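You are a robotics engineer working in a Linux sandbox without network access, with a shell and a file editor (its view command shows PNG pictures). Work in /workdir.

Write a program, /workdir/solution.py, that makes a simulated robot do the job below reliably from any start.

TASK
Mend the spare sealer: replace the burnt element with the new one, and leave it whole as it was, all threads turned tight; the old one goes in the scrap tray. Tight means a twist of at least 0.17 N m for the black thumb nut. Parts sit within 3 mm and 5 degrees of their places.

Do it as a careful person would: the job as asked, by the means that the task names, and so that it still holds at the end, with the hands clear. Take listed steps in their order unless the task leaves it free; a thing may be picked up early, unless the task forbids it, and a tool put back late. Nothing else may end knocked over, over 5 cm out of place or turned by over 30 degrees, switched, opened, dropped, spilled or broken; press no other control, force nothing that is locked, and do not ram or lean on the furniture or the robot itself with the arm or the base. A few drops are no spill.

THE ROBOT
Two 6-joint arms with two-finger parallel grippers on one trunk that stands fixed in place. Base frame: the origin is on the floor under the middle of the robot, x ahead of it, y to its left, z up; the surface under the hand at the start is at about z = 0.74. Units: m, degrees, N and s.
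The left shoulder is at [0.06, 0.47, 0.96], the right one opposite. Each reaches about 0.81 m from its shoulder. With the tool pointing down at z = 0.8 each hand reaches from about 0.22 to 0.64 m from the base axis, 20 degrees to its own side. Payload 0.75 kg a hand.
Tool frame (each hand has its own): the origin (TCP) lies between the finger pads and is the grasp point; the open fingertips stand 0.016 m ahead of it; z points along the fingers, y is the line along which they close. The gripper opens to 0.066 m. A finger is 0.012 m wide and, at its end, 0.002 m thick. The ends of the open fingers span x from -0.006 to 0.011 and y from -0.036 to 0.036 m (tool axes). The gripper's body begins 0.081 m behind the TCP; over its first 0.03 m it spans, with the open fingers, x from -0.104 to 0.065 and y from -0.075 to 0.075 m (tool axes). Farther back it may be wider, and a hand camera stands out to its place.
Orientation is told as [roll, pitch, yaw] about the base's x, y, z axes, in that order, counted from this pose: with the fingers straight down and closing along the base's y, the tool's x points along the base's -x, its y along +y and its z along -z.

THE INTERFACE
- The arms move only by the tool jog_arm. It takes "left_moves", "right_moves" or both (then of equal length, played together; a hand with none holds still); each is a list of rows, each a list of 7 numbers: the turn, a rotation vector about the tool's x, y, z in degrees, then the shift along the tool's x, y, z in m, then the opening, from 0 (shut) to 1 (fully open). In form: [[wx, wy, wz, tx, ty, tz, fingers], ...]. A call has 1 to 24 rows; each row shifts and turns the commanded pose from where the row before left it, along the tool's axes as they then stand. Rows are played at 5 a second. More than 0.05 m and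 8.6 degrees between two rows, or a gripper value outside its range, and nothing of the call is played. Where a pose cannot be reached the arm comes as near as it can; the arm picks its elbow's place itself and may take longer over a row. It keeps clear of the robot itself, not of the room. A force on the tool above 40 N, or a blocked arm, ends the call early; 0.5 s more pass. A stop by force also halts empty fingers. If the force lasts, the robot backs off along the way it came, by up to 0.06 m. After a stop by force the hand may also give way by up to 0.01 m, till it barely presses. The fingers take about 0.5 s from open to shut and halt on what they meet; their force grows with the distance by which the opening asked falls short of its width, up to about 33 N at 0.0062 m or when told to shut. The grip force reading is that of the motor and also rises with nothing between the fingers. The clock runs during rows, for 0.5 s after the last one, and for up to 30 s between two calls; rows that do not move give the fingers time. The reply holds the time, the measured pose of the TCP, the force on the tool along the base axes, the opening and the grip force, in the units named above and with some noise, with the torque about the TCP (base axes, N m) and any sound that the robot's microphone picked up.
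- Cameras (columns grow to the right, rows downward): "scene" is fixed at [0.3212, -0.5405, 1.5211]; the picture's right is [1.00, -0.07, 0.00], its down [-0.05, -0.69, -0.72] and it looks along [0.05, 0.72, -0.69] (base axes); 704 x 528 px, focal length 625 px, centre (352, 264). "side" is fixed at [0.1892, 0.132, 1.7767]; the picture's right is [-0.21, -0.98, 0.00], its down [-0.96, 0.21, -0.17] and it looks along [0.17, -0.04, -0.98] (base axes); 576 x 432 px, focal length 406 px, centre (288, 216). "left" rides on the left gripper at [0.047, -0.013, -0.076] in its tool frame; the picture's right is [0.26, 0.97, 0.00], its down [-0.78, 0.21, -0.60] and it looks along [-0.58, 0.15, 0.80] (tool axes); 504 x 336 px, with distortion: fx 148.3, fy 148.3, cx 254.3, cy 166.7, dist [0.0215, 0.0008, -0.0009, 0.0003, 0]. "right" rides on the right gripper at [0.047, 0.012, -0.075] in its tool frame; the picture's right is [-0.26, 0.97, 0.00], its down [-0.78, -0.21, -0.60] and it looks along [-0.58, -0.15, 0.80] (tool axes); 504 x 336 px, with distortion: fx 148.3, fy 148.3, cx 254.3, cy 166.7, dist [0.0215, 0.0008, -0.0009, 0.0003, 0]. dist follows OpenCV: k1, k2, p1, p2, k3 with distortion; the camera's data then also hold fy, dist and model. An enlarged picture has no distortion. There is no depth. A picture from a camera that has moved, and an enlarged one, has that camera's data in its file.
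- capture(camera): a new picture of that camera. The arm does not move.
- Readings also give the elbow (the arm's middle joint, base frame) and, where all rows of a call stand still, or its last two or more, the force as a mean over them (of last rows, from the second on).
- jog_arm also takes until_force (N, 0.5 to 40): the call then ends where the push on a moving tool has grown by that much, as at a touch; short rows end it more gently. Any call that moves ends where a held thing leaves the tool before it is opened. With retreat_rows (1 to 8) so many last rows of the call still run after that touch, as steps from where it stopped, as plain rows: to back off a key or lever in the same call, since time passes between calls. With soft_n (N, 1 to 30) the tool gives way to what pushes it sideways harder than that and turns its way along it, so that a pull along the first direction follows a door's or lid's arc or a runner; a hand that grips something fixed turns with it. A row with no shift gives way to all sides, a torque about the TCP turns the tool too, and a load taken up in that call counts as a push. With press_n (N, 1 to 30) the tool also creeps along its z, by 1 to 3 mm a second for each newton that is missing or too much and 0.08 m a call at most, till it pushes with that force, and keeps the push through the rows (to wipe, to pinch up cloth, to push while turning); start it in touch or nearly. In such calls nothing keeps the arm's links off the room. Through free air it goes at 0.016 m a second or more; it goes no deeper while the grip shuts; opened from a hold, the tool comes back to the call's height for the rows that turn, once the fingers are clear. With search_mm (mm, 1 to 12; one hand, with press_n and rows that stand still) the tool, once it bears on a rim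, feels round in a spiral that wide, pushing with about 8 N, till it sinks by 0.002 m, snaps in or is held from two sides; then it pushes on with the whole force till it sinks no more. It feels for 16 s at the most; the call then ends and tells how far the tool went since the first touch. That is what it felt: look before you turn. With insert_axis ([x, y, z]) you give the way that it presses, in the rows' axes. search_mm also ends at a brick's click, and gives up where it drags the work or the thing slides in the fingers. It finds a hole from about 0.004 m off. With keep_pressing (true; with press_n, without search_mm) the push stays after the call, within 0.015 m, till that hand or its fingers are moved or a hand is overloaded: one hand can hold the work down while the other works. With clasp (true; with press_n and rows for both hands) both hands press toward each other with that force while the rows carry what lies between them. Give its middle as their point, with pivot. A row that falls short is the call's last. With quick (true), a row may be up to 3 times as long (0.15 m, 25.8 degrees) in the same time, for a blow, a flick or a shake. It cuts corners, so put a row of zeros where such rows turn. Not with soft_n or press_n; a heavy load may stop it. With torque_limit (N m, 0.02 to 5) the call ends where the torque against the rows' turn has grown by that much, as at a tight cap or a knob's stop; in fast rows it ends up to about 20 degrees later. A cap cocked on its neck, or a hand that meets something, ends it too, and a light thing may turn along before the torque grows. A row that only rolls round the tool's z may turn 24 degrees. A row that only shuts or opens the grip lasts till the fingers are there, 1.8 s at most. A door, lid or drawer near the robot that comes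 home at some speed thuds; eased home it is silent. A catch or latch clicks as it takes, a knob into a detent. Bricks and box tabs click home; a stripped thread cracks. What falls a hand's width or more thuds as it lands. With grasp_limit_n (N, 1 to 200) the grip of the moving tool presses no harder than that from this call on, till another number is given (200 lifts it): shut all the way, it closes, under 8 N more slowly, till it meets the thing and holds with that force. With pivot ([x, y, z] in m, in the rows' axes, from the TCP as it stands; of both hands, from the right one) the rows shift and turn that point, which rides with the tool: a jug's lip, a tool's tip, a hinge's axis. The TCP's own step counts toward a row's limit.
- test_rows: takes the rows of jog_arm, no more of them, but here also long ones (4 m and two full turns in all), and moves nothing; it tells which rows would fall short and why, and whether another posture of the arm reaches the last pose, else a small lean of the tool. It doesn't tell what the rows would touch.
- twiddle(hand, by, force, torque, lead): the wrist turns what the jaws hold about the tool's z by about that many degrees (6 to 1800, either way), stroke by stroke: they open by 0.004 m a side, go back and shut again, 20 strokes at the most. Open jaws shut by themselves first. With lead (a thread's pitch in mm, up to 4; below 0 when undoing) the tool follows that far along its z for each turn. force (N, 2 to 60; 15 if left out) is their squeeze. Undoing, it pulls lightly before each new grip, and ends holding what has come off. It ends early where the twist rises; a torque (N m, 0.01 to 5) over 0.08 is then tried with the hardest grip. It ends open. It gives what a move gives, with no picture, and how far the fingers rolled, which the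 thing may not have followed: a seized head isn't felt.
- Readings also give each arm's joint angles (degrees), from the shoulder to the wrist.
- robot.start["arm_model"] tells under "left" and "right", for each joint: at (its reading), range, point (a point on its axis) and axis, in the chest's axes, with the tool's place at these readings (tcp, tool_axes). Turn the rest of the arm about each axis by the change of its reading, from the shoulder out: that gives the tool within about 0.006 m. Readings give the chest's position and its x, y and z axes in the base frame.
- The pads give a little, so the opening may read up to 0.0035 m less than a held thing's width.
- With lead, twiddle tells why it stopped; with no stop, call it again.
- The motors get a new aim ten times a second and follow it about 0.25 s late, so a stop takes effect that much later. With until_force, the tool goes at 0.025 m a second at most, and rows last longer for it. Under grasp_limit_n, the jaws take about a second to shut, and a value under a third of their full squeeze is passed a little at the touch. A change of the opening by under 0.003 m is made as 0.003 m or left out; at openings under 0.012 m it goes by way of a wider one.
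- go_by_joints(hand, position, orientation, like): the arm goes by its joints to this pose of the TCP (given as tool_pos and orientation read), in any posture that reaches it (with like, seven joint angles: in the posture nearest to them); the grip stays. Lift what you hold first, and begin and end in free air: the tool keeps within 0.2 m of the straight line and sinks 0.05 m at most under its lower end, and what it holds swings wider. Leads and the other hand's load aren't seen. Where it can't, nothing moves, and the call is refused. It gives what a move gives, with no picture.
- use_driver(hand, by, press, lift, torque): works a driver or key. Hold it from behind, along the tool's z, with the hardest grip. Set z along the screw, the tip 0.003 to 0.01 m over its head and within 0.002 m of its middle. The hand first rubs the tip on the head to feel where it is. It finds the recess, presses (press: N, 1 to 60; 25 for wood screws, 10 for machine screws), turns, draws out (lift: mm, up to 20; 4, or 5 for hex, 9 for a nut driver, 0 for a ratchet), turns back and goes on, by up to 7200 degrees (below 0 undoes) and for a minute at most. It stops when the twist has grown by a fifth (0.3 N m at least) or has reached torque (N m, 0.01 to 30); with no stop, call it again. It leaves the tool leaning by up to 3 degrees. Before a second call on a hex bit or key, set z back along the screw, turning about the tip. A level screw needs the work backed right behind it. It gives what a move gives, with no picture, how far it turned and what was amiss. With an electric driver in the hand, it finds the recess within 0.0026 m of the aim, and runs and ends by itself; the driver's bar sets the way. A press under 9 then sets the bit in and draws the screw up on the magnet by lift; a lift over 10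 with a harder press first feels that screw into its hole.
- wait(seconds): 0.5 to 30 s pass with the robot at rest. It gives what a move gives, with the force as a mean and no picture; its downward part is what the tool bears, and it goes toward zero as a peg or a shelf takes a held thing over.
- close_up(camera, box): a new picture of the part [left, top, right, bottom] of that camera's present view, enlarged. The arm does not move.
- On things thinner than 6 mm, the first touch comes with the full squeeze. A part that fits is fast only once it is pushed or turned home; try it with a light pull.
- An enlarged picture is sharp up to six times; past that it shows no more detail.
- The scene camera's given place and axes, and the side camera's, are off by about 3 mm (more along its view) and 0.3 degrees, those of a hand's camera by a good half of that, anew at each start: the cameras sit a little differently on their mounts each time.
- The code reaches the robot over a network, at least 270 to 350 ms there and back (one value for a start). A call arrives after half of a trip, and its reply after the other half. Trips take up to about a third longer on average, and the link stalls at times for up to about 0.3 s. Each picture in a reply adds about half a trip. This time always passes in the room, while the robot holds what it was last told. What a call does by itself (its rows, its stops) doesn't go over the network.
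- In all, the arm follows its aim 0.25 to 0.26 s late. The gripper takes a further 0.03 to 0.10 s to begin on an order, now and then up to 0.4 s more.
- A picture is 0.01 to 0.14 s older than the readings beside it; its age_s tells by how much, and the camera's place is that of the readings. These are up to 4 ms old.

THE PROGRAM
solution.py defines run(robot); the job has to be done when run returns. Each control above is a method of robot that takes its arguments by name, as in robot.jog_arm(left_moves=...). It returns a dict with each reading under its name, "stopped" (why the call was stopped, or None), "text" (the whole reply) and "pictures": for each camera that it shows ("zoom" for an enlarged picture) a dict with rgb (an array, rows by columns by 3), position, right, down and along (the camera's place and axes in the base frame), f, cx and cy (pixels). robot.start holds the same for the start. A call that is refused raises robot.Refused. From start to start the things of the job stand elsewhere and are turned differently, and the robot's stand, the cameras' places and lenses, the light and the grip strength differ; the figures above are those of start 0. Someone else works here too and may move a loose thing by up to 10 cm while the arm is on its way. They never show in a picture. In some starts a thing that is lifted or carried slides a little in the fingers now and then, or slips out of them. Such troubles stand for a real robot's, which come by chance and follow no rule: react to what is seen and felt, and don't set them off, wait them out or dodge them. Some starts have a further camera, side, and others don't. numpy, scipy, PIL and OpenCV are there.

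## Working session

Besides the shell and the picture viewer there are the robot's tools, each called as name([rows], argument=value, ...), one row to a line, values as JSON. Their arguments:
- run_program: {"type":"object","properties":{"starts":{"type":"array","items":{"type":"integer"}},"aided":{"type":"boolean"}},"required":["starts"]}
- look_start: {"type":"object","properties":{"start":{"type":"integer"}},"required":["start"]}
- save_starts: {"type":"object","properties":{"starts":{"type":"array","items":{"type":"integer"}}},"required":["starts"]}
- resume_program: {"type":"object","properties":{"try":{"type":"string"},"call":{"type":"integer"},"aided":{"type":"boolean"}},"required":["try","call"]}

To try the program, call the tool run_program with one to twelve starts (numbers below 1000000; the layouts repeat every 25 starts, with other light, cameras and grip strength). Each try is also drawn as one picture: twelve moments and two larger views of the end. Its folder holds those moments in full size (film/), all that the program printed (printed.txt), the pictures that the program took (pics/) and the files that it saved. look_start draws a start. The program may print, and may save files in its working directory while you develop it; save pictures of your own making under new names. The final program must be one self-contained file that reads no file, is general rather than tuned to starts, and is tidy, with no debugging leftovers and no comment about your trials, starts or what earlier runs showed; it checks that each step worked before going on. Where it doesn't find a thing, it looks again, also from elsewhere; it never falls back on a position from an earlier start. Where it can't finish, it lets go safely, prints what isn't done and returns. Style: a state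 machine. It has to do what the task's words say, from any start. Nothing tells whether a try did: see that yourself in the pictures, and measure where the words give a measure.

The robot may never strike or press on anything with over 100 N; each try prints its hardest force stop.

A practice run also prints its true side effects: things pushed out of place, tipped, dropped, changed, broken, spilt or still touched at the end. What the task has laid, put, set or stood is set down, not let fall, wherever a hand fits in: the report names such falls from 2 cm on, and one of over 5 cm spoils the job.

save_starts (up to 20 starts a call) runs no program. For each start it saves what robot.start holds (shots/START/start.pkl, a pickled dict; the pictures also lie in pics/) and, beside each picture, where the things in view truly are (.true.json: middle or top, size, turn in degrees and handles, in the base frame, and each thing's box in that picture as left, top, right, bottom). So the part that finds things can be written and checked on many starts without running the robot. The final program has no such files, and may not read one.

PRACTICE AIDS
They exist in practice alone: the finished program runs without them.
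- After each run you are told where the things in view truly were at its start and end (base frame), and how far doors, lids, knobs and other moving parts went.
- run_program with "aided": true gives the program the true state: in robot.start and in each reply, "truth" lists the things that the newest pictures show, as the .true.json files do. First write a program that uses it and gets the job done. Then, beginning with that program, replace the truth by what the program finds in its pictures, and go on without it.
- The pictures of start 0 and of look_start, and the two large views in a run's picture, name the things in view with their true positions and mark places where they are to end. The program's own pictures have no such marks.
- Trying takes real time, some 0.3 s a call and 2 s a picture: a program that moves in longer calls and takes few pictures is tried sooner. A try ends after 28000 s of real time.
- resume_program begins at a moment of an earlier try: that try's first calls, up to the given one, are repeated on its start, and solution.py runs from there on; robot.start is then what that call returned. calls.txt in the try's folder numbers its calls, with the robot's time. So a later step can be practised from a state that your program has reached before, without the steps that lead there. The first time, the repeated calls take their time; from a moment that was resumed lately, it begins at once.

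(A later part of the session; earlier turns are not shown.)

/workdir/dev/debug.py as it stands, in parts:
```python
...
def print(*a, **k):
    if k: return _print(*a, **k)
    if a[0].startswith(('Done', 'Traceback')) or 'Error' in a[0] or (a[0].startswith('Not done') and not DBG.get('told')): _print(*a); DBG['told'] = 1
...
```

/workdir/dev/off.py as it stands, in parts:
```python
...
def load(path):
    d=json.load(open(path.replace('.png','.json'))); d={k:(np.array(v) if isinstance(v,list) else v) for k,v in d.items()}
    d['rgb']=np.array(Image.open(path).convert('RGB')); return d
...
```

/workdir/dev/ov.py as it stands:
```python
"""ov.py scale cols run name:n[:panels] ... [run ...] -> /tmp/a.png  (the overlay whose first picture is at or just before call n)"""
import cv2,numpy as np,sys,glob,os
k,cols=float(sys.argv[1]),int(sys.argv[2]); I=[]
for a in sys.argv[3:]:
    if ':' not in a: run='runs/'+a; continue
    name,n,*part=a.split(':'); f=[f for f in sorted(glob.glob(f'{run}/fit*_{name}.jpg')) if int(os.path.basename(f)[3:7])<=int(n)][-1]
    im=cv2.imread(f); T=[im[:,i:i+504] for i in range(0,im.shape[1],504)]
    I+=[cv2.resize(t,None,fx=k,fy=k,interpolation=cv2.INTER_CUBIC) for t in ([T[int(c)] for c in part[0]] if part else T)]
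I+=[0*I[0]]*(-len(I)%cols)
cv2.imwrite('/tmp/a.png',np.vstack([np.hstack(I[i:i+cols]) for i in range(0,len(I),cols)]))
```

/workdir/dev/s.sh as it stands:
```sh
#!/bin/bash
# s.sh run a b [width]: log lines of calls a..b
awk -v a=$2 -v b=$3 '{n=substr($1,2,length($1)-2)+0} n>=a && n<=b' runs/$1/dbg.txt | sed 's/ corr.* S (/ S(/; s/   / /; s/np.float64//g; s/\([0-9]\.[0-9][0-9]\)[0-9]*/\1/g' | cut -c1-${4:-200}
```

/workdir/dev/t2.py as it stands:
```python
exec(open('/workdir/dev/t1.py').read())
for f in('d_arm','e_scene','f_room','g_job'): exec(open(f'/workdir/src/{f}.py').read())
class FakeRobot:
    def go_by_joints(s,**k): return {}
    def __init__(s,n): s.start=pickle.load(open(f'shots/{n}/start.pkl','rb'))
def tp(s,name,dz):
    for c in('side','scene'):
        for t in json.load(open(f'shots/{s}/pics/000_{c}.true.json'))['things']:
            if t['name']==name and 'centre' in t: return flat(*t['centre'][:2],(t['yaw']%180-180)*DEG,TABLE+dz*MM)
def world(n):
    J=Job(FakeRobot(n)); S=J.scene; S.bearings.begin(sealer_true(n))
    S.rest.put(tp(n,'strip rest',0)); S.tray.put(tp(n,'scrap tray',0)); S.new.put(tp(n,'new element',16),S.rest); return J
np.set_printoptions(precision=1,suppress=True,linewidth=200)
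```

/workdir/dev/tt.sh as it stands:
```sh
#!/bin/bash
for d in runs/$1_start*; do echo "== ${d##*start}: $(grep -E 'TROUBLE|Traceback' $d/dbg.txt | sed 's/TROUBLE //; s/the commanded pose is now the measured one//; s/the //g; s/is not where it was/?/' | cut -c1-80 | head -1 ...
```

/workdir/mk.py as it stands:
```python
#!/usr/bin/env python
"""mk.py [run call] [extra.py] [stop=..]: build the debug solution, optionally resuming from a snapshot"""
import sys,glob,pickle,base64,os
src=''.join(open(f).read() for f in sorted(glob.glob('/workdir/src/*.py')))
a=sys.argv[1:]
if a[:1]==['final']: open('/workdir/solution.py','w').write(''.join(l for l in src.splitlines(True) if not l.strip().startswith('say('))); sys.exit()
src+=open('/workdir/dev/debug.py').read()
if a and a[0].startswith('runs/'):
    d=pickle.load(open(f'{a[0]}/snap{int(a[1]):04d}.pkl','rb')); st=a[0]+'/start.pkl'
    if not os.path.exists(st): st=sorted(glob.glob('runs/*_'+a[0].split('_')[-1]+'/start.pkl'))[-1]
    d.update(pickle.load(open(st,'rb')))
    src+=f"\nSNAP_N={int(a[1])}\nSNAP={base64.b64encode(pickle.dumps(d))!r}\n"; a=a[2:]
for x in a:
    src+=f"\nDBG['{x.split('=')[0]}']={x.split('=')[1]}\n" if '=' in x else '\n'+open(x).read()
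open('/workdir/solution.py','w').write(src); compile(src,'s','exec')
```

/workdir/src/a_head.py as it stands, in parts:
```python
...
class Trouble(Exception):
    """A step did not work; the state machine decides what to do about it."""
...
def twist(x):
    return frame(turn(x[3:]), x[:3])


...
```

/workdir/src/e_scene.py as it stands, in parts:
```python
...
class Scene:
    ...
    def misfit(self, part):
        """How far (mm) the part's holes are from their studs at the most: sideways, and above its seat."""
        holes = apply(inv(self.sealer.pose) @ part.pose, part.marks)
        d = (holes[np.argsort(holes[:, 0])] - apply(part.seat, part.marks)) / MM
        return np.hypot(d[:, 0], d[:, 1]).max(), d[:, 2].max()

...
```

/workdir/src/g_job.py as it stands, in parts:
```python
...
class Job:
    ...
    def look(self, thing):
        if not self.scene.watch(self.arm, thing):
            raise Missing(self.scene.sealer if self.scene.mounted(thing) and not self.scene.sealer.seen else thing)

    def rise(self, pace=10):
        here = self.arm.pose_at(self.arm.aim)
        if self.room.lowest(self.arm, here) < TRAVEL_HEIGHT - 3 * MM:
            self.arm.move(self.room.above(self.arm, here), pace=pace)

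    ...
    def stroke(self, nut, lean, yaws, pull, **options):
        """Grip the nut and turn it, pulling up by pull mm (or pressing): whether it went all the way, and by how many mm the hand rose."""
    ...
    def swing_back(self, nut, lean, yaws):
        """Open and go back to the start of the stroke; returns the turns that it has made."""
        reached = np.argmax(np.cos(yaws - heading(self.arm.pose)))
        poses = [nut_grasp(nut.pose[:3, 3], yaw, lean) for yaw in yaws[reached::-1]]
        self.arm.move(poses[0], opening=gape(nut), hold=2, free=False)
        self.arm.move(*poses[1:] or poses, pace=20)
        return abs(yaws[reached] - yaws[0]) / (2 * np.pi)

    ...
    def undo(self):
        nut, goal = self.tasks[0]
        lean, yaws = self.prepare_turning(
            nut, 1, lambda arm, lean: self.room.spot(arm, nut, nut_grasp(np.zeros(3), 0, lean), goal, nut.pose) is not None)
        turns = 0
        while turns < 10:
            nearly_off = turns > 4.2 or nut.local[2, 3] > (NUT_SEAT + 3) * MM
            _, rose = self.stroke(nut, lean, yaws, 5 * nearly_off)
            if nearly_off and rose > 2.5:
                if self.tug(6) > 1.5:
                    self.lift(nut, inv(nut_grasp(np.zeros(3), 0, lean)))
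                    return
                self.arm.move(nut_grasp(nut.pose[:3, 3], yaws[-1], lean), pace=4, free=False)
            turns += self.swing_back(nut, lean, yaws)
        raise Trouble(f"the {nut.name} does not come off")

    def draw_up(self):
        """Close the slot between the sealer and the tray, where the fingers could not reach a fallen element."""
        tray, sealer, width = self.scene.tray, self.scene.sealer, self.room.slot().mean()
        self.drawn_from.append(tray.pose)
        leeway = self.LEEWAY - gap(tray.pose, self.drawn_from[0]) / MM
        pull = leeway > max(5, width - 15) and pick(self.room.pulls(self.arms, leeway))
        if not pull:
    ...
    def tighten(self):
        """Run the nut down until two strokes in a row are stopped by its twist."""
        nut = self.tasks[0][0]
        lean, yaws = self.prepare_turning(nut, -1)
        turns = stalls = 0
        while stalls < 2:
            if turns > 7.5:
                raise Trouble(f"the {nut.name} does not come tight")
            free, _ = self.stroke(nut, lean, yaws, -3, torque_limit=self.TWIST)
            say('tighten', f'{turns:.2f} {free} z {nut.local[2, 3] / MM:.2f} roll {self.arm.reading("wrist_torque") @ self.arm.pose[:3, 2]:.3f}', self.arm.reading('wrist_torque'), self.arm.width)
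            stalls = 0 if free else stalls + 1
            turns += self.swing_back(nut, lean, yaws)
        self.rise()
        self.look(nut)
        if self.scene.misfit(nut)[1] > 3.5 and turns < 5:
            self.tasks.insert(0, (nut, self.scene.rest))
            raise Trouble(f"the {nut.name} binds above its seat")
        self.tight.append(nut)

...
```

run_program(starts=[75,76,77,78,79,80,81,88], aided=true)

```text
start 75: the program ran to its end; ended at 1745 s after 913 calls; force stops 0; side effects: none; picture: runs/028_start75/film.png
truly, at the start (base frame, m): spare sealer middle [0.456, 0.127, 0.796], turned -93.0 degrees; new element middle [0.263, 0.07, 0.758], turned -90.0 degrees; jaw cover middle [0.454, 0.102, 0.802], turned -93.0 degrees; black thumb nut middle [0.461, 0.202, 0.814], turned -93.0 degrees; black thumb nut middle [0.448, 0.002, 0.814], turned -93.0 degrees; burnt element middle [0.454, 0.102, 0.802], turned -93.0 degrees; scrap tray top [0.568, 0.077, 0.744], turned -90.0 degrees; spare sealer arm middle [0.468, 0.327, 0.985], turned to 115.0 degrees (shut 0.0, open 115.0); strip rest middle [0.307, 0.07, 0.748], turned -90.0 degrees; folded red t-shirt middle [0.448, -0.2, 0.771], turned -88.0 degrees; folded grey t-shirt middle [0.445, -0.196, 0.75], turned -91.0 degrees; scrap tray middle [0.568, 0.077, 0.753], turned -90.0 degrees; yellow t-shirt middle [0.37, -0.44, 0.77], its own corners (two of the hem, then the upper outer ends) [[0.292, -0.42, 0.742], [0.359, -0.468, 0.744], [0.359, -0.526, 0.741], [0.314, -0.351, 0.741]], the middle of its top edge [0.469, -0.464, 0.749], 17% lying open; sealer leaflet middle [0.755, 0.056, 0.873], turned -82.0 degrees
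truly, at the end (base frame, m): spare sealer middle [0.452, 0.127, 0.796], turned -95.0 degrees; new element middle [0.45, 0.103, 0.802], turned -94.0 degrees; jaw cover middle [0.45, 0.103, 0.802], turned -95.0 degrees; black thumb nut middle [0.458, 0.202, 0.814], turned -35.0 degrees; black thumb nut middle [0.442, 0.003, 0.814], turned -174.0 degrees; burnt element middle [0.535, 0.087, 0.746], turned -93.0 degrees; scrap tray top [0.528, 0.077, 0.744], turned -95.0 degrees; scrap tray middle [0.528, 0.077, 0.753], turned -95.0 degrees; spare sealer arm middle [0.468, 0.328, 0.985], turned to 115.0 degrees (shut 0.0, open 115.0); strip rest middle [0.307, 0.07, 0.748], turned -90.0 degrees; yellow t-shirt middle [0.37, -0.44, 0.77], its own corners (two of the hem, then the upper outer ends) [[0.292, -0.42, 0.742], [0.359, -0.468, 0.744], [0.359, -0.526, 0.741], [0.314, -0.351, 0.741]], the middle of its top edge [0.469, -0.464, 0.749], 17% lying open; sealer leaflet middle [0.755, 0.056, 0.873], turned -82.0 degrees; folded grey t-shirt middle [0.445, -0.196, 0.75], turned -91.0 degrees; folded red t-shirt middle [0.448, -0.2, 0.771], turned -88.0 degrees
truly, parts that move: spare sealer arm turns from 0 (shut) to 115 (open) degrees: 115 at the start, 115 to 115 on the way, 115 at the end
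Done: the new element is in, the cover is on, both nuts are tight and the old element is in the tray.

start 76: the program ran to its end; ended at 1850 s after 1092 calls; force stops 0; side effects: none; picture: runs/028_start76/film.png
truly, at the start (base frame, m): spare sealer middle [0.453, -0.01, 0.796], turned -98.0 degrees; new element middle [0.261, -0.065, 0.758], turned -98.0 degrees; jaw cover middle [0.449, -0.035, 0.802], turned -98.0 degrees; black thumb nut middle [0.463, 0.064, 0.814], turned -98.0 degrees; black thumb nut middle [0.436, -0.134, 0.814], turned -98.0 degrees; burnt element middle [0.449, -0.035, 0.802], turned -98.0 degrees; scrap tray top [0.562, -0.067, 0.744], turned -92.0 degrees; spare sealer arm middle [0.481, 0.189, 0.985], turned to 115.0 degrees (shut 0.0, open 115.0); strip rest middle [0.305, -0.071, 0.748], turned -98.0 degrees; folded red t-shirt middle [0.428, -0.337, 0.771], turned -91.0 degrees; folded grey t-shirt middle [0.425, -0.334, 0.75], turned -94.0 degrees; scrap tray middle [0.562, -0.067, 0.753], turned -92.0 degrees
truly, at the end (base frame, m): spare sealer middle [0.448, -0.012, 0.796], turned -99.0 degrees; new element middle [0.445, -0.036, 0.802], turned -99.0 degrees; jaw cover middle [0.445, -0.036, 0.802], turned -98.0 degrees; black thumb nut middle [0.46, 0.062, 0.814], turned 59.0 degrees; black thumb nut middle [0.429, -0.135, 0.814], turned 159.0 degrees; burnt element middle [0.527, -0.07, 0.746], turned -97.0 degrees; scrap tray top [0.527, -0.068, 0.744], turned -100.0 degrees; scrap tray middle [0.527, -0.068, 0.753], turned -100.0 degrees; spare sealer arm middle [0.479, 0.187, 0.985], turned to 115.0 degrees (shut 0.0, open 115.0); strip rest middle [0.305, -0.071, 0.748], turned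 -98.0 degrees; sealer leaflet middle [0.764, -0.056, 0.873], turned -95.0 degrees; folded grey t-shirt middle [0.425, -0.334, 0.75], turned -94.0 degrees; folded red t-shirt middle [0.428, -0.337, 0.771], turned -91.0 degrees
truly, parts that move: spare sealer arm turns from 0 (shut) to 115 (open) degrees: 115 at the start, 115 to 115 on the way, 115 at the end
Done: the new element is in, the cover is on, both nuts are tight and the old element is in the tray.

start 77: the program ran to its end; ended at 1985 s after 1105 calls; force stops 0; side effects: none; picture: runs/028_start77/film.png
truly, at the start (base frame, m): spare sealer middle [0.473, 0.087, 0.796], turned -86.0 degrees; new element middle [0.293, 0.042, 0.758], turned -71.0 degrees; jaw cover middle [0.475, 0.062, 0.802], turned -86.0 degrees; black thumb nut middle [0.469, 0.162, 0.814], turned -86.0 degrees; black thumb nut middle [0.481, -0.038, 0.814], turned -86.0 degrees; scrap tray top [0.584, 0.077, 0.744], turned -80.0 degrees; spare sealer arm middle [0.461, 0.287, 0.985], turned to 115.0 degrees (shut 0.0, open 115.0); strip rest middle [0.334, 0.056, 0.748], turned -71.0 degrees; folded red t-shirt middle [0.513, -0.216, 0.771], turned -78.0 degrees; folded grey t-shirt middle [0.51, -0.213, 0.75], turned -81.0 degrees; scrap tray middle [0.584, 0.077, 0.753], turned -80.0 degrees
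truly, at the end (base frame, m): spare sealer middle [0.471, 0.086, 0.796], turned -87.0 degrees; new element middle [0.472, 0.061, 0.802], turned -87.0 degrees; jaw cover middle [0.472, 0.062, 0.802], turned -87.0 degrees; black thumb nut middle [0.467, 0.161, 0.814], turned -52.0 degrees; black thumb nut middle [0.478, -0.038, 0.814], turned -143.0 degrees; burnt element middle [0.56, 0.08, 0.746], turned -87.0 degrees; scrap tray top [0.551, 0.073, 0.744], turned -87.0 degrees; scrap tray middle [0.551, 0.073, 0.753], turned -87.0 degrees; strip rest middle [0.334, 0.056, 0.748], turned -71.0 degrees; spare sealer arm middle [0.46, 0.287, 0.985], turned to 115.0 degrees (shut 0.0, open 115.0); sealer leaflet middle [0.807, 0.146, 0.873], turned -78.0 degrees; yellow t-shirt middle [0.479, -0.466, 0.77], its own corners (two of the hem, then the upper outer ends) [[0.399, -0.46, 0.742], [0.473, -0.496, 0.744], [0.482, -0.552, 0.741], [0.408, -0.388, 0.741]], the middle of its top edge [0.58, -0.472, 0.749], 17% lying open; folded grey t-shirt middle [0.51, -0.213, 0.75], turned -81.0 degrees; folded red t-shirt middle [0.513, -0.216, 0.771], turned -78.0 degrees
truly, parts that move: spare sealer arm turns from 0 (shut) to 115 (open) degrees: 115 at the start, 115 to 115 on the way, 115 at the end
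Done: the new element is in, the cover is on, both nuts are tight and the old element is in the tray.

start 78: the simulator could not run this start; take another

start 79: the program ran to its end; ended at 1858 s after 1099 calls; force stops 0; side effects: none; picture: runs/028_start79/film.png
truly, at the start (base frame, m): spare sealer middle [0.476, -0.076, 0.796], turned -80.0 degrees; new element middle [0.297, -0.095, 0.758], turned -89.0 degrees; jaw cover middle [0.48, -0.1, 0.802], turned -80.0 degrees; black thumb nut middle [0.463, -0.002, 0.814], turned -80.0 degrees; black thumb nut middle [0.497, -0.199, 0.814], turned -80.0 degrees; scrap tray top [0.593, -0.093, 0.744], turned -87.0 degrees; spare sealer arm middle [0.441, 0.122, 0.985], turned to 115.0 degrees (shut 0.0, open 115.0); folded red t-shirt middle [0.486, -0.375, 0.771], turned -86.0 degrees; folded grey t-shirt middle [0.483, -0.372, 0.75], turned -88.0 degrees; strip rest middle [0.341, -0.095, 0.748], turned -89.0 degrees; scrap tray middle [0.593, -0.093, 0.753], turned -87.0 degrees; sealer leaflet middle [0.768, -0.164, 0.873], turned -82.0 degrees; yellow t-shirt middle [0.419, -0.618, 0.77], its own corners (two of the hem, then the upper outer ends) [[0.341, -0.602, 0.742], [0.41, -0.647, 0.744], [0.412, -0.704, 0.741], [0.36, -0.532, 0.741]], the middle of its top edge [0.519, -0.638, 0.749], 17% lying open
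truly, at the end (base frame, m): spare sealer middle [0.471, -0.077, 0.796], turned -81.0 degrees; new element middle [0.475, -0.102, 0.802], turned -81.0 degrees; jaw cover middle [0.476, -0.102, 0.802], turned -81.0 degrees; black thumb nut middle [0.46, -0.003, 0.814], turned 38.0 degrees; black thumb nut middle [0.49, -0.201, 0.814], turned -76.0 degrees; burnt element middle [0.565, -0.103, 0.746], turned -77.0 degrees; scrap tray top [0.558, -0.096, 0.744], turned -80.0 degrees; scrap tray middle [0.558, -0.096, 0.753], turned -80.0 degrees; strip rest middle [0.341, -0.095, 0.748], turned -89.0 degrees; spare sealer arm middle [0.441, 0.121, 0.985], turned to 115.0 degrees (shut 0.0, open 115.0); sealer leaflet middle [0.768, -0.164, 0.873], turned -82.0 degrees; folded grey t-shirt middle [0.483, -0.372, 0.75], turned -88.0 degrees; folded red t-shirt middle [0.486, -0.375, 0.771], turned -86.0 degrees
truly, parts that move: spare sealer arm turns from 0 (shut) to 115 (open) degrees: 115 at the start, 115 to 115 on the way, 115 at the end
Done: the new element is in, the cover is on, both nuts are tight and the old element is in the tray.

start 80: the program ran to its end; ended at 1866 s after 1062 calls; force stops 0; side effects: none; picture: runs/028_start80/film.png
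truly, at the start (base frame, m): spare sealer middle [0.47, 0.082, 0.796], turned -91.0 degrees; new element middle [0.293, -0.013, 0.758], turned -84.0 degrees; jaw cover middle [0.47, 0.057, 0.802], turned -91.0 degrees; black thumb nut middle [0.471, 0.157, 0.814], turned -91.0 degrees; black thumb nut middle [0.469, -0.043, 0.814], turned -91.0 degrees; scrap tray top [0.589, 0.031, 0.744], turned -88.0 degrees; spare sealer arm middle [0.472, 0.283, 0.985], turned to 115.0 degrees (shut 0.0, open 115.0); strip rest middle [0.337, -0.008, 0.748], turned -84.0 degrees; folded red t-shirt middle [0.476, -0.249, 0.771], turned -87.0 degrees; folded grey t-shirt middle [0.473, -0.245, 0.75], turned -89.0 degrees; scrap tray middle [0.589, 0.031, 0.753], turned -88.0 degrees
truly, at the end (base frame, m): spare sealer middle [0.469, 0.084, 0.796], turned -90.0 degrees; new element middle [0.469, 0.058, 0.802], turned -90.0 degrees; jaw cover middle [0.469, 0.059, 0.802], turned -91.0 degrees; black thumb nut middle [0.469, 0.159, 0.814], turned -128.0 degrees; black thumb nut middle [0.468, -0.041, 0.814], turned -93.0 degrees; burnt element middle [0.554, 0.043, 0.746], turned -95.0 degrees; scrap tray top [0.552, 0.03, 0.744], turned -96.0 degrees; scrap tray middle [0.552, 0.03, 0.753], turned -96.0 degrees; spare sealer arm middle [0.47, 0.284, 0.985], turned to 115.0 degrees (shut 0.0, open 115.0); strip rest middle [0.337, -0.008, 0.748], turned -84.0 degrees; yellow t-shirt middle [0.405, -0.491, 0.77], its own corners (two of the hem, then the upper outer ends) [[0.327, -0.472, 0.742], [0.395, -0.519, 0.744], [0.396, -0.577, 0.741], [0.347, -0.403, 0.741]], the middle of its top edge [0.504, -0.512, 0.749], 17% lying open; sealer leaflet middle [0.818, -0.06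, 0.873], turned -86.0 degrees; folded grey t-shirt middle [0.473, -0.245, 0.75], turned -89.0 degrees; folded red t-shirt middle [0.476, -0.249, 0.771], turned -87.0 degrees
truly, parts that move: spare sealer arm turns from 0 (shut) to 115 (open) degrees: 115 at the start, 115 to 115 on the way, 115 at the end
Done: the new element is in, the cover is on, both nuts are tight and the old element is in the tray.

start 81: the program ran to its end; ended at 1831 s after 1050 calls; force stops 0; side effects: none; picture: runs/028_start81/film.png
truly, at the start (base frame, m): spare sealer middle [0.481, -0.058, 0.796], turned -102.0 degrees; new element middle [0.284, -0.048, 0.758], turned -100.0 degrees; jaw cover middle [0.476, -0.082, 0.802], turned -102.0 degrees; black thumb nut middle [0.497, 0.015, 0.814], turned -102.0 degrees; black thumb nut middle [0.454, -0.18, 0.814], turned -102.0 degrees; burnt element middle [0.476, -0.082, 0.802], turned -102.0 degrees; scrap tray top [0.57, -0.123, 0.744], turned -99.0 degrees; spare sealer arm middle [0.524, 0.138, 0.985], turned to 115.0 degrees (shut 0.0, open 115.0); strip rest middle [0.327, -0.056, 0.748], turned -100.0 degrees; folded red t-shirt middle [0.406, -0.376, 0.771], turned -98.0 degrees; folded grey t-shirt middle [0.404, -0.372, 0.75], turned -100.0 degrees; scrap tray middle [0.57, -0.123, 0.753], turned -99.0 degrees
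truly, at the end (base frame, m): spare sealer middle [0.477, -0.059, 0.796], turned -103.0 degrees; new element middle [0.471, -0.082, 0.802], turned -103.0 degrees; jaw cover middle [0.471, -0.083, 0.802], turned -103.0 degrees; black thumb nut middle [0.495, 0.014, 0.814], turned -167.0 degrees; black thumb nut middle [0.448, -0.18, 0.814], turned -102.0 degrees; burnt element middle [0.545, -0.127, 0.746], turned -103.0 degrees; scrap tray top [0.544, -0.12, 0.744], turned -104.0 degrees; scrap tray middle [0.544, -0.12, 0.753], turned -104.0 degrees; spare sealer arm middle [0.524, 0.137, 0.985], turned to 115.0 degrees (shut 0.0, open 115.0); strip rest middle [0.327, -0.056, 0.748], turned -100.0 degrees; sealer leaflet middle [0.703, -0.25, 0.873], turned -99.0 degrees; folded grey t-shirt middle [0.404, -0.372, 0.75], turned -100.0 degrees; folded red t-shirt middle [0.406, -0.376, 0.771], turned -98.0 degrees
truly, parts that move: spare sealer arm turns from 0 (shut) to 115 (open) degrees: 115 at the start, 115 to 115 on the way, 115 at the end
Done: the new element is in, the cover is on, both nuts are tight and the old element is in the tray.

start 88: the program ran to its end; ended at 1887 s after 1074 calls; force stops 0; side effects: none; picture: runs/028_start88/film.png
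truly, at the start (base frame, m): spare sealer middle [0.464, -0.011, 0.796], turned -93.0 degrees; new element middle [0.306, 0.062, 0.758], turned -97.0 degrees; jaw cover middle [0.463, -0.036, 0.802], turned -93.0 degrees; black thumb nut middle [0.468, 0.064, 0.814], turned -93.0 degrees; black thumb nut middle [0.458, -0.136, 0.814], turned -93.0 degrees; scrap tray top [0.584, -0.063, 0.744], turned -94.0 degrees; spare sealer arm middle [0.474, 0.19, 0.985], turned to 115.0 degrees (shut 0.0, open 115.0); strip rest middle [0.35, 0.056, 0.748], turned -97.0 degrees; folded red t-shirt middle [0.443, -0.33, 0.771], turned -93.0 degrees; folded grey t-shirt middle [0.441, -0.326, 0.75], turned -95.0 degrees; scrap tray middle [0.584, -0.063, 0.753], turned -94.0 degrees
truly, at the end (base frame, m): spare sealer middle [0.462, -0.011, 0.796], turned -93.0 degrees; new element middle [0.46, -0.036, 0.802], turned -93.0 degrees; jaw cover middle [0.46, -0.036, 0.802], turned -93.0 degrees; black thumb nut middle [0.466, 0.064, 0.814], turned -179.0 degrees; black thumb nut middle [0.456, -0.136, 0.814], turned 154.0 degrees; burnt element middle [0.543, -0.069, 0.746], turned -94.0 degrees; scrap tray top [0.541, -0.062, 0.744], turned -96.0 degrees; strip rest middle [0.35, 0.056, 0.748], turned -97.0 degrees; scrap tray middle [0.541, -0.062, 0.753], turned -96.0 degrees; spare sealer arm middle [0.473, 0.189, 0.985], turned to 115.0 degrees (shut 0.0, open 115.0); sealer leaflet middle [0.797, -0.065, 0.873], turned -88.0 degrees; folded grey t-shirt middle [0.441, -0.326, 0.75], turned -95.0 degrees; folded red t-shirt middle [0.443, -0.33, 0.771], turned -93.0 degrees
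truly, parts that move: spare sealer arm turns from 0 (shut) to 115 (open) degrees: 115 at the start, 115 to 115 on the way, 115 at the end
Done: the new element is in, the cover is on, both nuts are tight and the old element is in the tray.
```

```bash
cd /workdir; dev/tt.sh 028 2>&1; ls runs/028_start78 2>&1 | head -5; cat > /tmp/t.py <<'E'
import pickle,glob,numpy as np
for f in sorted(glob.glob('runs/028_*/twist.pkl')):
    out=pickle.load(open(f,'rb'))
    for name in ('front nut','rear nut'):
        o=[x for x in out if x[0]==name]; fr=[round(x[5],2) for x in o if x[1]=='open']; s=[x for x in o if x[1]=='shut'][0]; on=[x for x in o if x[1]=='on']
        print(f[14:16],name[:4],'lean %.0f'%s[3],'free',fr,'|',' '.join('%.0f:%.2f:%.0f'%(x[4]-s[4],x[5],-((x[6]-s[6]+180)%360-180)) for x in on[1::3]+on[-1:]))
E
python /tmp/t.py
```

```text
== 75: 
== 76: 
== 77: [433] scrap tray ?|[549] rear nut ?|[800] front nut did not go onto its studs|
== 79: 
== 80: [752] front nut did not go onto its studs|
== 81: 
== 88: 
ls: cannot access 'runs/028_start78': No such file or directory
75 fron lean 20 free [-0.16, -0.03, -0.05] | -2:-0.36:1 -6:-0.44:3 -10:-0.55:6 -10:-0.55:6
75 rear lean -29 free [-0.11, -0.09, -0.08] | -1:-0.36:2 -3:-0.58:4 -4:-0.46:6
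76 fron lean 0 free [-0.08, -0.12, -0.13] | 2:-0.32:-0 5:-0.20:-0 8:-0.20:1 11:-0.26:1 13:-0.40:1 16:-0.44:2 19:-0.45:3 22:-0.59:5 23:-0.54:6
76 rear lean 42 free [-0.06, -0.08, -0.01] | 7:-0.23:1 15:-0.18:1 23:-0.14:2 29:-0.16:2 35:-0.07:2 40:-0.06:2 45:-0.10:2 49:-0.20:2 52:-0.28:4 54:-0.32:5 56:-0.36:6
77 fron lean 20 free [-0.08, -0.07, -0.09] | 2:-0.36:-0 6:-0.39:1 10:-0.37:2 14:-0.42:3 18:-0.45:3 22:-0.32:4 26:-0.26:5 29:-0.21:5 33:-0.31:5 36:-0.19:5 37:-0.19:5
77 rear lean -20 free [-0.09, -0.07, -0.13] | -1:-0.39:1 -3:-0.40:3 -5:-0.46:5 -8:-0.46:6 -8:-0.46:6
79 fron lean 0 free [-0.08, -0.11, -0.11] | 1:-0.50:1 4:-0.40:1 7:-0.38:2 10:-0.38:3 13:-0.35:3 16:-0.26:3 20:-0.26:3 22:-0.35:3 25:-0.46:4 28:-0.52:5 29:-0.53:6
79 rear lean 29 free [-0.08, -0.06, -0.09] | 3:-0.44:-0 7:-0.36:1 13:-0.31:2 18:-0.32:3 24:-0.28:3 29:-0.28:4 35:-0.25:4 41:-0.20:4 47:-0.10:4 52:-0.03:4 54:-0.02:4
80 fron lean 0 free [-0.11, -0.11, -0.15] | 1:-0.39:-0 4:-0.37:1 8:-0.29:1 11:-0.28:1 14:-0.28:1 16:-0.36:2 19:-0.45:2 22:-0.60:3 25:-0.63:5 27:-0.61:6
80 rear lean -20 free [-0.13, -0.14, -0.12] | -1:-0.39:1 -3:-0.35:2 -5:-0.34:3 -8:-0.31:3 -10:-0.33:3 -12:-0.29:3 -15:-0.29:3 -17:-0.47:4 -20:-0.42:6 -20:-0.42:6
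81 fron lean 0 free [-0.08, -0.06, -0.12] | 2:-0.36:-0 5:-0.31:-0 8:-0.28:1 11:-0.24:1 13:-0.22:1 16:-0.42:1 19:-0.47:2 22:-0.56:4 24:-0.55:6
81 rear lean 42 free [-0.03, -0.03, -0.04] | 6:-0.21:-0 15:-0.19:1 23:-0.21:2 30:-0.19:2 36:-0.14:2 41:-0.18:3 45:-0.16:3 49:0.02:3 53:-0.04:3 55:-0.00:3 56:-0.25:3
88 fron lean 0 free [-0.07, -0.14, -0.11] | 1:-0.32:-0 4:-0.32:1 7:-0.31:1 10:-0.25:1 13:-0.25:1 16:-0.44:1 19:-0.51:2 22:-0.49:4 25:-0.55:6 25:-0.55:6
88 rear lean 42 free [-0.07, -0.02, -0.06] | 5:-0.01:-0 14:0.00:-0 22:-0.21:-0 29:-0.22:2 35:-0.22:4 39:-0.25:6
```

```bash
cd /workdir && cat > /tmp/t.py <<'E'
import re,glob
for f in sorted(glob.glob('runs/02[38]_*/dbg.txt')):
    L=[l for l in open(f) if 'STATE' in l or 'truth' in l]; out=[]
    for i,l in enumerate(L):
        if 'STATE tighten' in l and i+1<len(L):
            nut=lambda s:[(tuple(map(float,m[1].split())),float(m[2])) for m in re.finditer(r'nut \(([^)]*)\) (\S+)',s) if float(m[1].split()[2])>805]
            a,b=nut(L[i-1]),nut(L[i+1]); k=(max if 'rear' in l else min)
            if a and b:
                a,b=k(a,key=lambda x:x[0][1]),k(b,key=lambda x:x[0][1]); out.append(f"{l.split(chr(39))[1][:4]} z {a[0][2]}->{b[0][2]} d {(a[1]-b[1])%360:.0f}")
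    print(f[5:16],out)
E
python /tmp/t.py; grep -l -i "crack" runs/*/dbg.txt; dev/s.sh 028_start77 420 440 130 | head -20;  dev/s.sh 028_start77 540 556 130 | grep -v sight; dev/s.sh 028_start77 780 800 130 | grep -E "hover|fit";  dev/s.sh 028_start80 730 752 130 | grep -E "hover|fit"
```

```text
023_start25 ['rear z 818.0->814.0 d 10', 'fron z 818.0->814.0 d 34']
023_start26 ['rear z 818.0->814.0 d 16', 'fron z 818.0->814.0 d 22']
023_start31 []
023_start33 ['rear z 818.0->814.0 d 16', 'fron z 818.0->814.0 d 19']
023_start35 ['rear z 818.0->814.0 d 7', 'fron z 818.0->814.0 d 26']
023_start52 ['rear z 818.0->814.0 d 21', 'fron z 818.0->814.0 d 31']
023_start53 ['rear z 818.0->814.0 d 19', 'fron z 818.0->814.0 d 26']
023_start54 ['rear z 818.0->814.0 d 16', 'fron z 818.0->814.0 d 14']
023_start55 ['rear z 818.0->814.0 d 12', 'fron z 818.0->814.0 d 22']
023_start57 ['rear z 818.0->814.0 d 10', 'fron z 818.0->814.0 d 28']
023_start59 ['rear z 818.0->814.0 d 11', 'fron z 818.0->814.0 d 15']
023_start61 ['rear z 818.0->814.0 d 17', 'fron z 818.0->814.0 d 30']
028_start75 ['rear z 818.0->814.0 d 14', 'fron z 818.0->814.0 d 34']
028_start76 ['rear z 818.0->814.0 d 22', 'fron z 818.0->814.0 d 24']
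028_start77 ['rear z 818.0->814.0 d 12', 'fron z 818.0->814.0 d 34']
028_start79 ['rear z 818.0->814.0 d 24', 'fron z 818.0->814.0 d 19']
028_start80 ['rear z 818.0->814.0 d 13', 'fron z 818.0->814.0 d 25']
028_start81 ['rear z 818.0->814.0 d 25', 'fron z 818.0->814.0 d 23']
028_start88 ['rear z 818.0->814.0 d 43', 'fron z 818.0->814.0 d 24']
[429] see burnt element held True 0.80 170 n0/18 moved (-0.5 -0.3 0.1 -0.4 -0.1 0.1) sd (0.1 0.1 0.3) onS (-1.4 0.1 91.8)
[429] truth new (293.0 42.0 758.0) -71.0 0; cover (379.0 37.0 761.0) -71.0 0; nut (320.0 88.0 752.0) -68.0 0; nut (336.0 35.0 752.
[429] STATE set_down [('burnt element', 'scrap tray')] t=809
[433] see burnt element held True 0.82 173 n7/18 moved (-0.1 0.2 0.5 -0.3 -0.5 0.1) sd (0.1 0.1 0.3) onS (-17.4 86.5 139.0)
[433] sight left True 0.97 86 S(466.7 63.0 -86.9)
[433] track scrap tray False 0.00 0 moved (0.0 0.0 0.0) onS (-8.1 80.9)
[433] TROUBLE the scrap tray is not where it was
[433] truth new (293.0 42.0 758.0) -71.0 0; cover (379.0 37.0 761.0) -71.0 0; nut (320.0 88.0 752.0) -68.0 0; nut (336.0 35.0 752.
[433] STATE back_off [('burnt element', 'scrap tray')] t=815
[433] truth new (293.0 42.0 758.0) -71.0 0; cover (379.0 37.0 761.0) -71.0 0; nut (320.0 88.0 752.0) -68.0 0; nut (336.0 35.0 752.
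[433] STATE search [('burnt element', 'scrap tray')] t=815
[435] sight left True 0.87 48 S(466.6 63.0 -86.9)
[435] see scrap tray  True 0.97 57 n0/1 moved (0.6 3.7 -0.7 -0.3 -0.2 -0.4) sd (0.6 0.3 0.3) onS (-7.7 80.7 -0.7)
[435] truth new (293.0 42.0 758.0) -71.0 0; cover (379.0 37.0 761.0) -71.0 0; nut (320.0 88.0 752.0) -68.0 0; nut (336.0 35.0 752.
[435] STATE set_down [('burnt element', 'scrap tray')] t=821
[439] see burnt element held True 0.82 171 n5/18 moved (-0.2 0.1 1.1 -0.3 -0.4 -0.0) sd (0.1 0.1 0.3) onS (-3.5 56.9 128.2)
[439] sight left True 0.98 65 S(466.9 63.0 -86.9)
[439] track scrap tray True 0.91 25 moved (0.0 -0.4 0.2) onS (-7.8 80.1)
[542] see cover  True 0.98 256 n0/1 moved (0.0 -0.1 -0.3 -0.1 0.1 0.1) sd (0.0 0.1 0.3) onS (-0.4 -0.4 57.2)
[542] fitted ((0.54), (-0.24))
[542] truth new (472.0 61.0 802.0) -87.0 0; cover (472.0 62.0 802.0) -87.0 0; nut (320.0 88.0 752.0) -68.0 0; nut (336.0 35.0 752.
[542] STATE take [('rear nut', 'sealer')] t=952
[545] see rear nut  True 0.81 39 n7/10 moved (-0.1 -0.2 1.4 0.0 0.0 -0.0) sd (0.3 0.2 1.9) onS (-33.9 -151.5 6.4)
[549] see rear nut  False 0.05 2 n8/10 moved (-7.7 4.4 1.9 0.0 -0.0 0.0) sd (1.4 0.9 2.9) onS (-24.8 -151.2 6.9)
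[549] TROUBLE the rear nut is not where it was
[549] truth new (472.0 61.0 802.0) -87.0 0; cover (472.0 62.0 802.0) -87.0 0; nut (347.0 74.0 752.0) -67.0 0; nut (336.0 35.0 752.
[549] STATE back_off [('rear nut', 'sealer')] t=962
[551] truth new (472.0 61.0 802.0) -87.0 0; cover (472.0 62.0 802.0) -87.0 0; nut (347.0 74.0 752.0) -67.0 0; nut (336.0 35.0 752.
[551] STATE search [('rear nut', 'sealer')] t=968
[553] see strip rest  True 0.96 93 n0/1 moved (1.4 3.5 -0.8 0.2 -0.0 -1.9) sd (0.2 0.1 0.4) onS (-0.3 -138.4 -0.8)
[553] truth new (472.0 61.0 802.0) -87.0 0; cover (472.0 62.0 802.0) -87.0 0; nut (347.0 74.0 752.0) -67.0 0; nut (336.0 35.0 752.
[553] STATE search [('rear nut', 'sealer')] t=971
[555] see rear nut  True 0.79 19 n0/8 moved (-1.5 -3.5 -1.2 0.0 -0.1 -0.0) sd (3.3 2.4 6.8) onS (-17.6 -121.6 0.8)
[791] hover ((0.35), (15.93))
[794] fit 1.78 12.19
[797] fit 1.59 12.14
[800] fit 1.29 11.82
[743] hover ((0.48), (17.77))
[746] fit 0.98 10.89
[749] fit 0.89 10.70
[752] fit 0.85 10.77
```

```bash
cd /workdir && cat > /tmp/t.py <<'E'
import re,glob,collections
N=collections.Counter()
for f in sorted(glob.glob('runs/02[3678]_*/dbg.txt')):
    for blk in open(f).read().split('STATE ')[1:]:
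        if blk.startswith('fit'):
            name=blk.split("'")[1]; F=[(round(float(a),1),round(float(b),1)) for a,b in re.findall(r'\] fit (\S+) (\S+)',blk)]; N[name]+=1
            if len(F)>1 or 'did not go' in blk: print(f[5:16],name,F,'FAIL' if 'did not go' in blk else '')
print(N)
E
python /tmp/t.py; python dev/ov.py 1.2 2 028_start77 scrap:433 scrap:439
```

```text
023_start26 front nut [(0.7, 10.4), (1.8, 5.5)] 
023_start53 new element [(1.3, 3.0), (1.3, 3.0), (2.2, 3.0)] 
023_start54 front nut [(0.1, 10.9), (0.1, 10.3), (0.3, 9.7)] FAIL
023_start54 front nut [(0.3, 10.2), (0.4, 10.1), (1.3, 4.6)] 
023_start55 new element [(6.7, 17.8)] FAIL
023_start61 front nut [(0.3, 11.3), (1.0, 5.4)] 
026_start12 cover [(0.9, 11.3)] FAIL
026_start13 new element [(0.9, 3.9), (1.4, 0.7)] 
026_start14 new element [(1.0, 5.1), (0.8, 1.2)] 
026_start14 front nut [(0.6, 10.2), (0.8, 10.3), (0.7, 10.3)] FAIL
026_start15 new element [(1.2, 5.0), (1.3, 4.9), (1.0, 5.2)] 
026_start15 front nut [(0.5, 10.2), (0.9, 5.3)] 
026_start20 new element [(1.1, 2.6), (0.9, 0.2)] 
026_start20 front nut [(0.3, 11.5), (0.8, 5.8)] 
026_start22 new element [(1.1, 2.5), (1.5, 2.4)] 
026_start23 front nut [(0.4, 10.6), (1.2, 5.6)] 
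027_start38 new element [(3.6, 17.4)] FAIL
027_start38 new element [(2.1, 18.6)] FAIL
027_start38 new element [(1.0, 3.0), (0.6, 0.5)] 
027_start38 rear nut [(1.5, 11.0), (3.1, 14.0), (4.9, 11.5)] FAIL
027_start40 new element [(1.1, 3.0), (1.2, 3.4), (1.3, 3.4)] 
027_start42 front nut [(1.1, 10.3), (1.0, 10.5), (1.7, 6.4)] 
027_start43 rear nut [(0.4, 9.7), (0.4, 4.8)] 
027_start44 front nut [(2.5, 12.6), (3.9, 12.7), (1.5, 6.6)] 
027_start48 new element [(1.1, 16.5)] FAIL
028_start77 front nut [(1.8, 12.2), (1.6, 12.1), (1.3, 11.8)] FAIL
028_start80 new element [(0.9, 3.3), (0.9, 3.0), (1.0, 2.6)] 
028_start80 front nut [(1.0, 10.9), (0.9, 10.7), (0.9, 10.8)] FAIL
028_start88 rear nut [(0.5, 10.6), (0.3, 5.4)] 
Counter({'front nut': 51, 'new element': 47, 'cover': 42, 'rear nut': 42})
```

View /tmp/a.png

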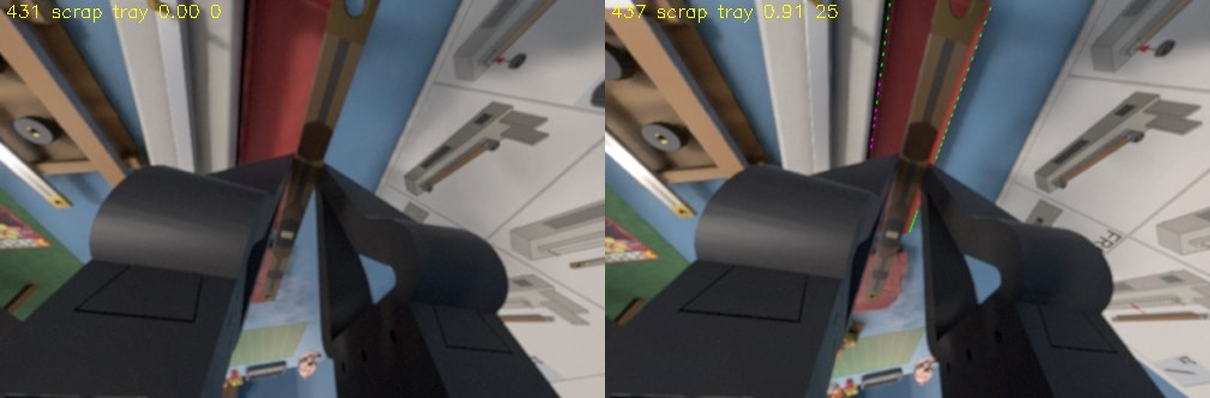

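```bash
cd /workdir && cat > /tmp/e.py <<'E'
from dev.ed import *
with Ed(G) as e:
    e.rep('''        """Run the nut down until two strokes in a row are stopped by its twist."""''','''        """Run the nut down until its twist stops two strokes in a row, then turn on until the fingers slip over a flute."""''')
    e.rep('''            turns += self.swing_back(nut, lean, yaws)
        self.rise()
        self.look(nut)
        if self.scene.misfit(nut)[1] > 3.5 and turns < 5:
            self.tasks.insert(0, (nut, self.scene.rest))
            raise Trouble(f"the {nut.name} binds above its seat")
        self.tight.append(nut)
''','''            turns += self.swing_back(nut, lean, yaws)
        if self.scene.misfit(nut)[1] > 3.5 and turns < 5:
            self.tasks.insert(0, (nut, self.scene.rest))
            raise Trouble(f"the {nut.name} binds above its seat")
        self.stroke(nut, lean, yaws[:7], -1)
        self.swing_back(nut, lean, yaws[:7])
        self.rise()
        self.tight.append(nut)
''')
E
PYTHONPATH=. python /tmp/e.py; Q=1 timeout 500 python dev/mock.py 3:5; EV=slip Q=1 timeout 200 python dev/mock.py 5; ./mk.py dev/twist.py; python - <<'E'
import pickle,glob,numpy as np
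print([round(np.median([r[h+'_grasp_force'] for k,c,a,r in pickle.load(open(f,'rb'))[0] if 'torque_limit' in a for h in ('left','right') if h+'_moves' in a]),1) for f in sorted(glob.glob('runs/02[78]*/log.pkl'))])
E
```

```text
[np.float64(33.0), np.float64(33.0), np.float64(32.9), np.float64(33.0), np.float64(33.0), np.float64(33.0), np.float64(33.0), np.float64(32.0), np.float64(33.0), np.float64(33.0), np.float64(33.0), np.float64(32.9), np.float64(33.0), np.float64(32.9), np.float64(33.0), np.float64(33.0), np.float64(33.0), np.float64(33.0), np.float64(33.0)]
```

```bash
cd /workdir && ls && cat mk.py && wc -l src/* && ls runs | tail -12
```

```text
D.pkl
an1.py
an10.py
an11.py
an12.py
an13.py
an14.py
an15.py
an16.py
an17.py
an2.py
an3.py
an4.py
an5.py
an6.py
an6b.py
an8.py
an9.py
bak
dev
lay.py
mk.py
mont.py
pics
plot.py
res7.pkl
runs
shots
solution.py
src
start0
#!/usr/bin/env python
"""mk.py [run call] [extra.py] [stop=..]: build the debug solution, optionally resuming from a snapshot"""
import sys,glob,pickle,base64,os
src=''.join(open(f).read() for f in sorted(glob.glob('/workdir/src/*.py')))
a=sys.argv[1:]
if a[:1]==['final']: open('/workdir/solution.py','w').write(''.join(l for l in src.splitlines(True) if not l.strip().startswith('say('))); sys.exit()
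src+=open('/workdir/dev/debug.py').read()
if a and a[0].startswith('runs/'):
    d=pickle.load(open(f'{a[0]}/snap{int(a[1]):04d}.pkl','rb')); st=a[0]+'/start.pkl'
    if not os.path.exists(st): st=sorted(glob.glob('runs/*_'+a[0].split('_')[-1]+'/start.pkl'))[-1]
    d.update(pickle.load(open(st,'rb')))
    src+=f"\nSNAP_N={int(a[1])}\nSNAP={base64.b64encode(pickle.dumps(d))!r}\n"; a=a[2:]
for x in a:
    src+=f"\nDBG['{x.split('=')[0]}']={x.split('=')[1]}\n" if '=' in x else '\n'+open(x).read()
open('/workdir/solution.py','w').write(src); compile(src,'s','exec')
  112 src/a_head.py
  202 src/b_vision.py
  141 src/c_shapes.py
  257 src/d_arm.py
  267 src/e_scene.py
  275 src/f_room.py
  379 src/g_job.py
 1633 total
027_start44
027_start45
027_start46
027_start47
027_start48
028_start75
028_start76
028_start77
028_start79
028_start80
028_start81
028_start88
```

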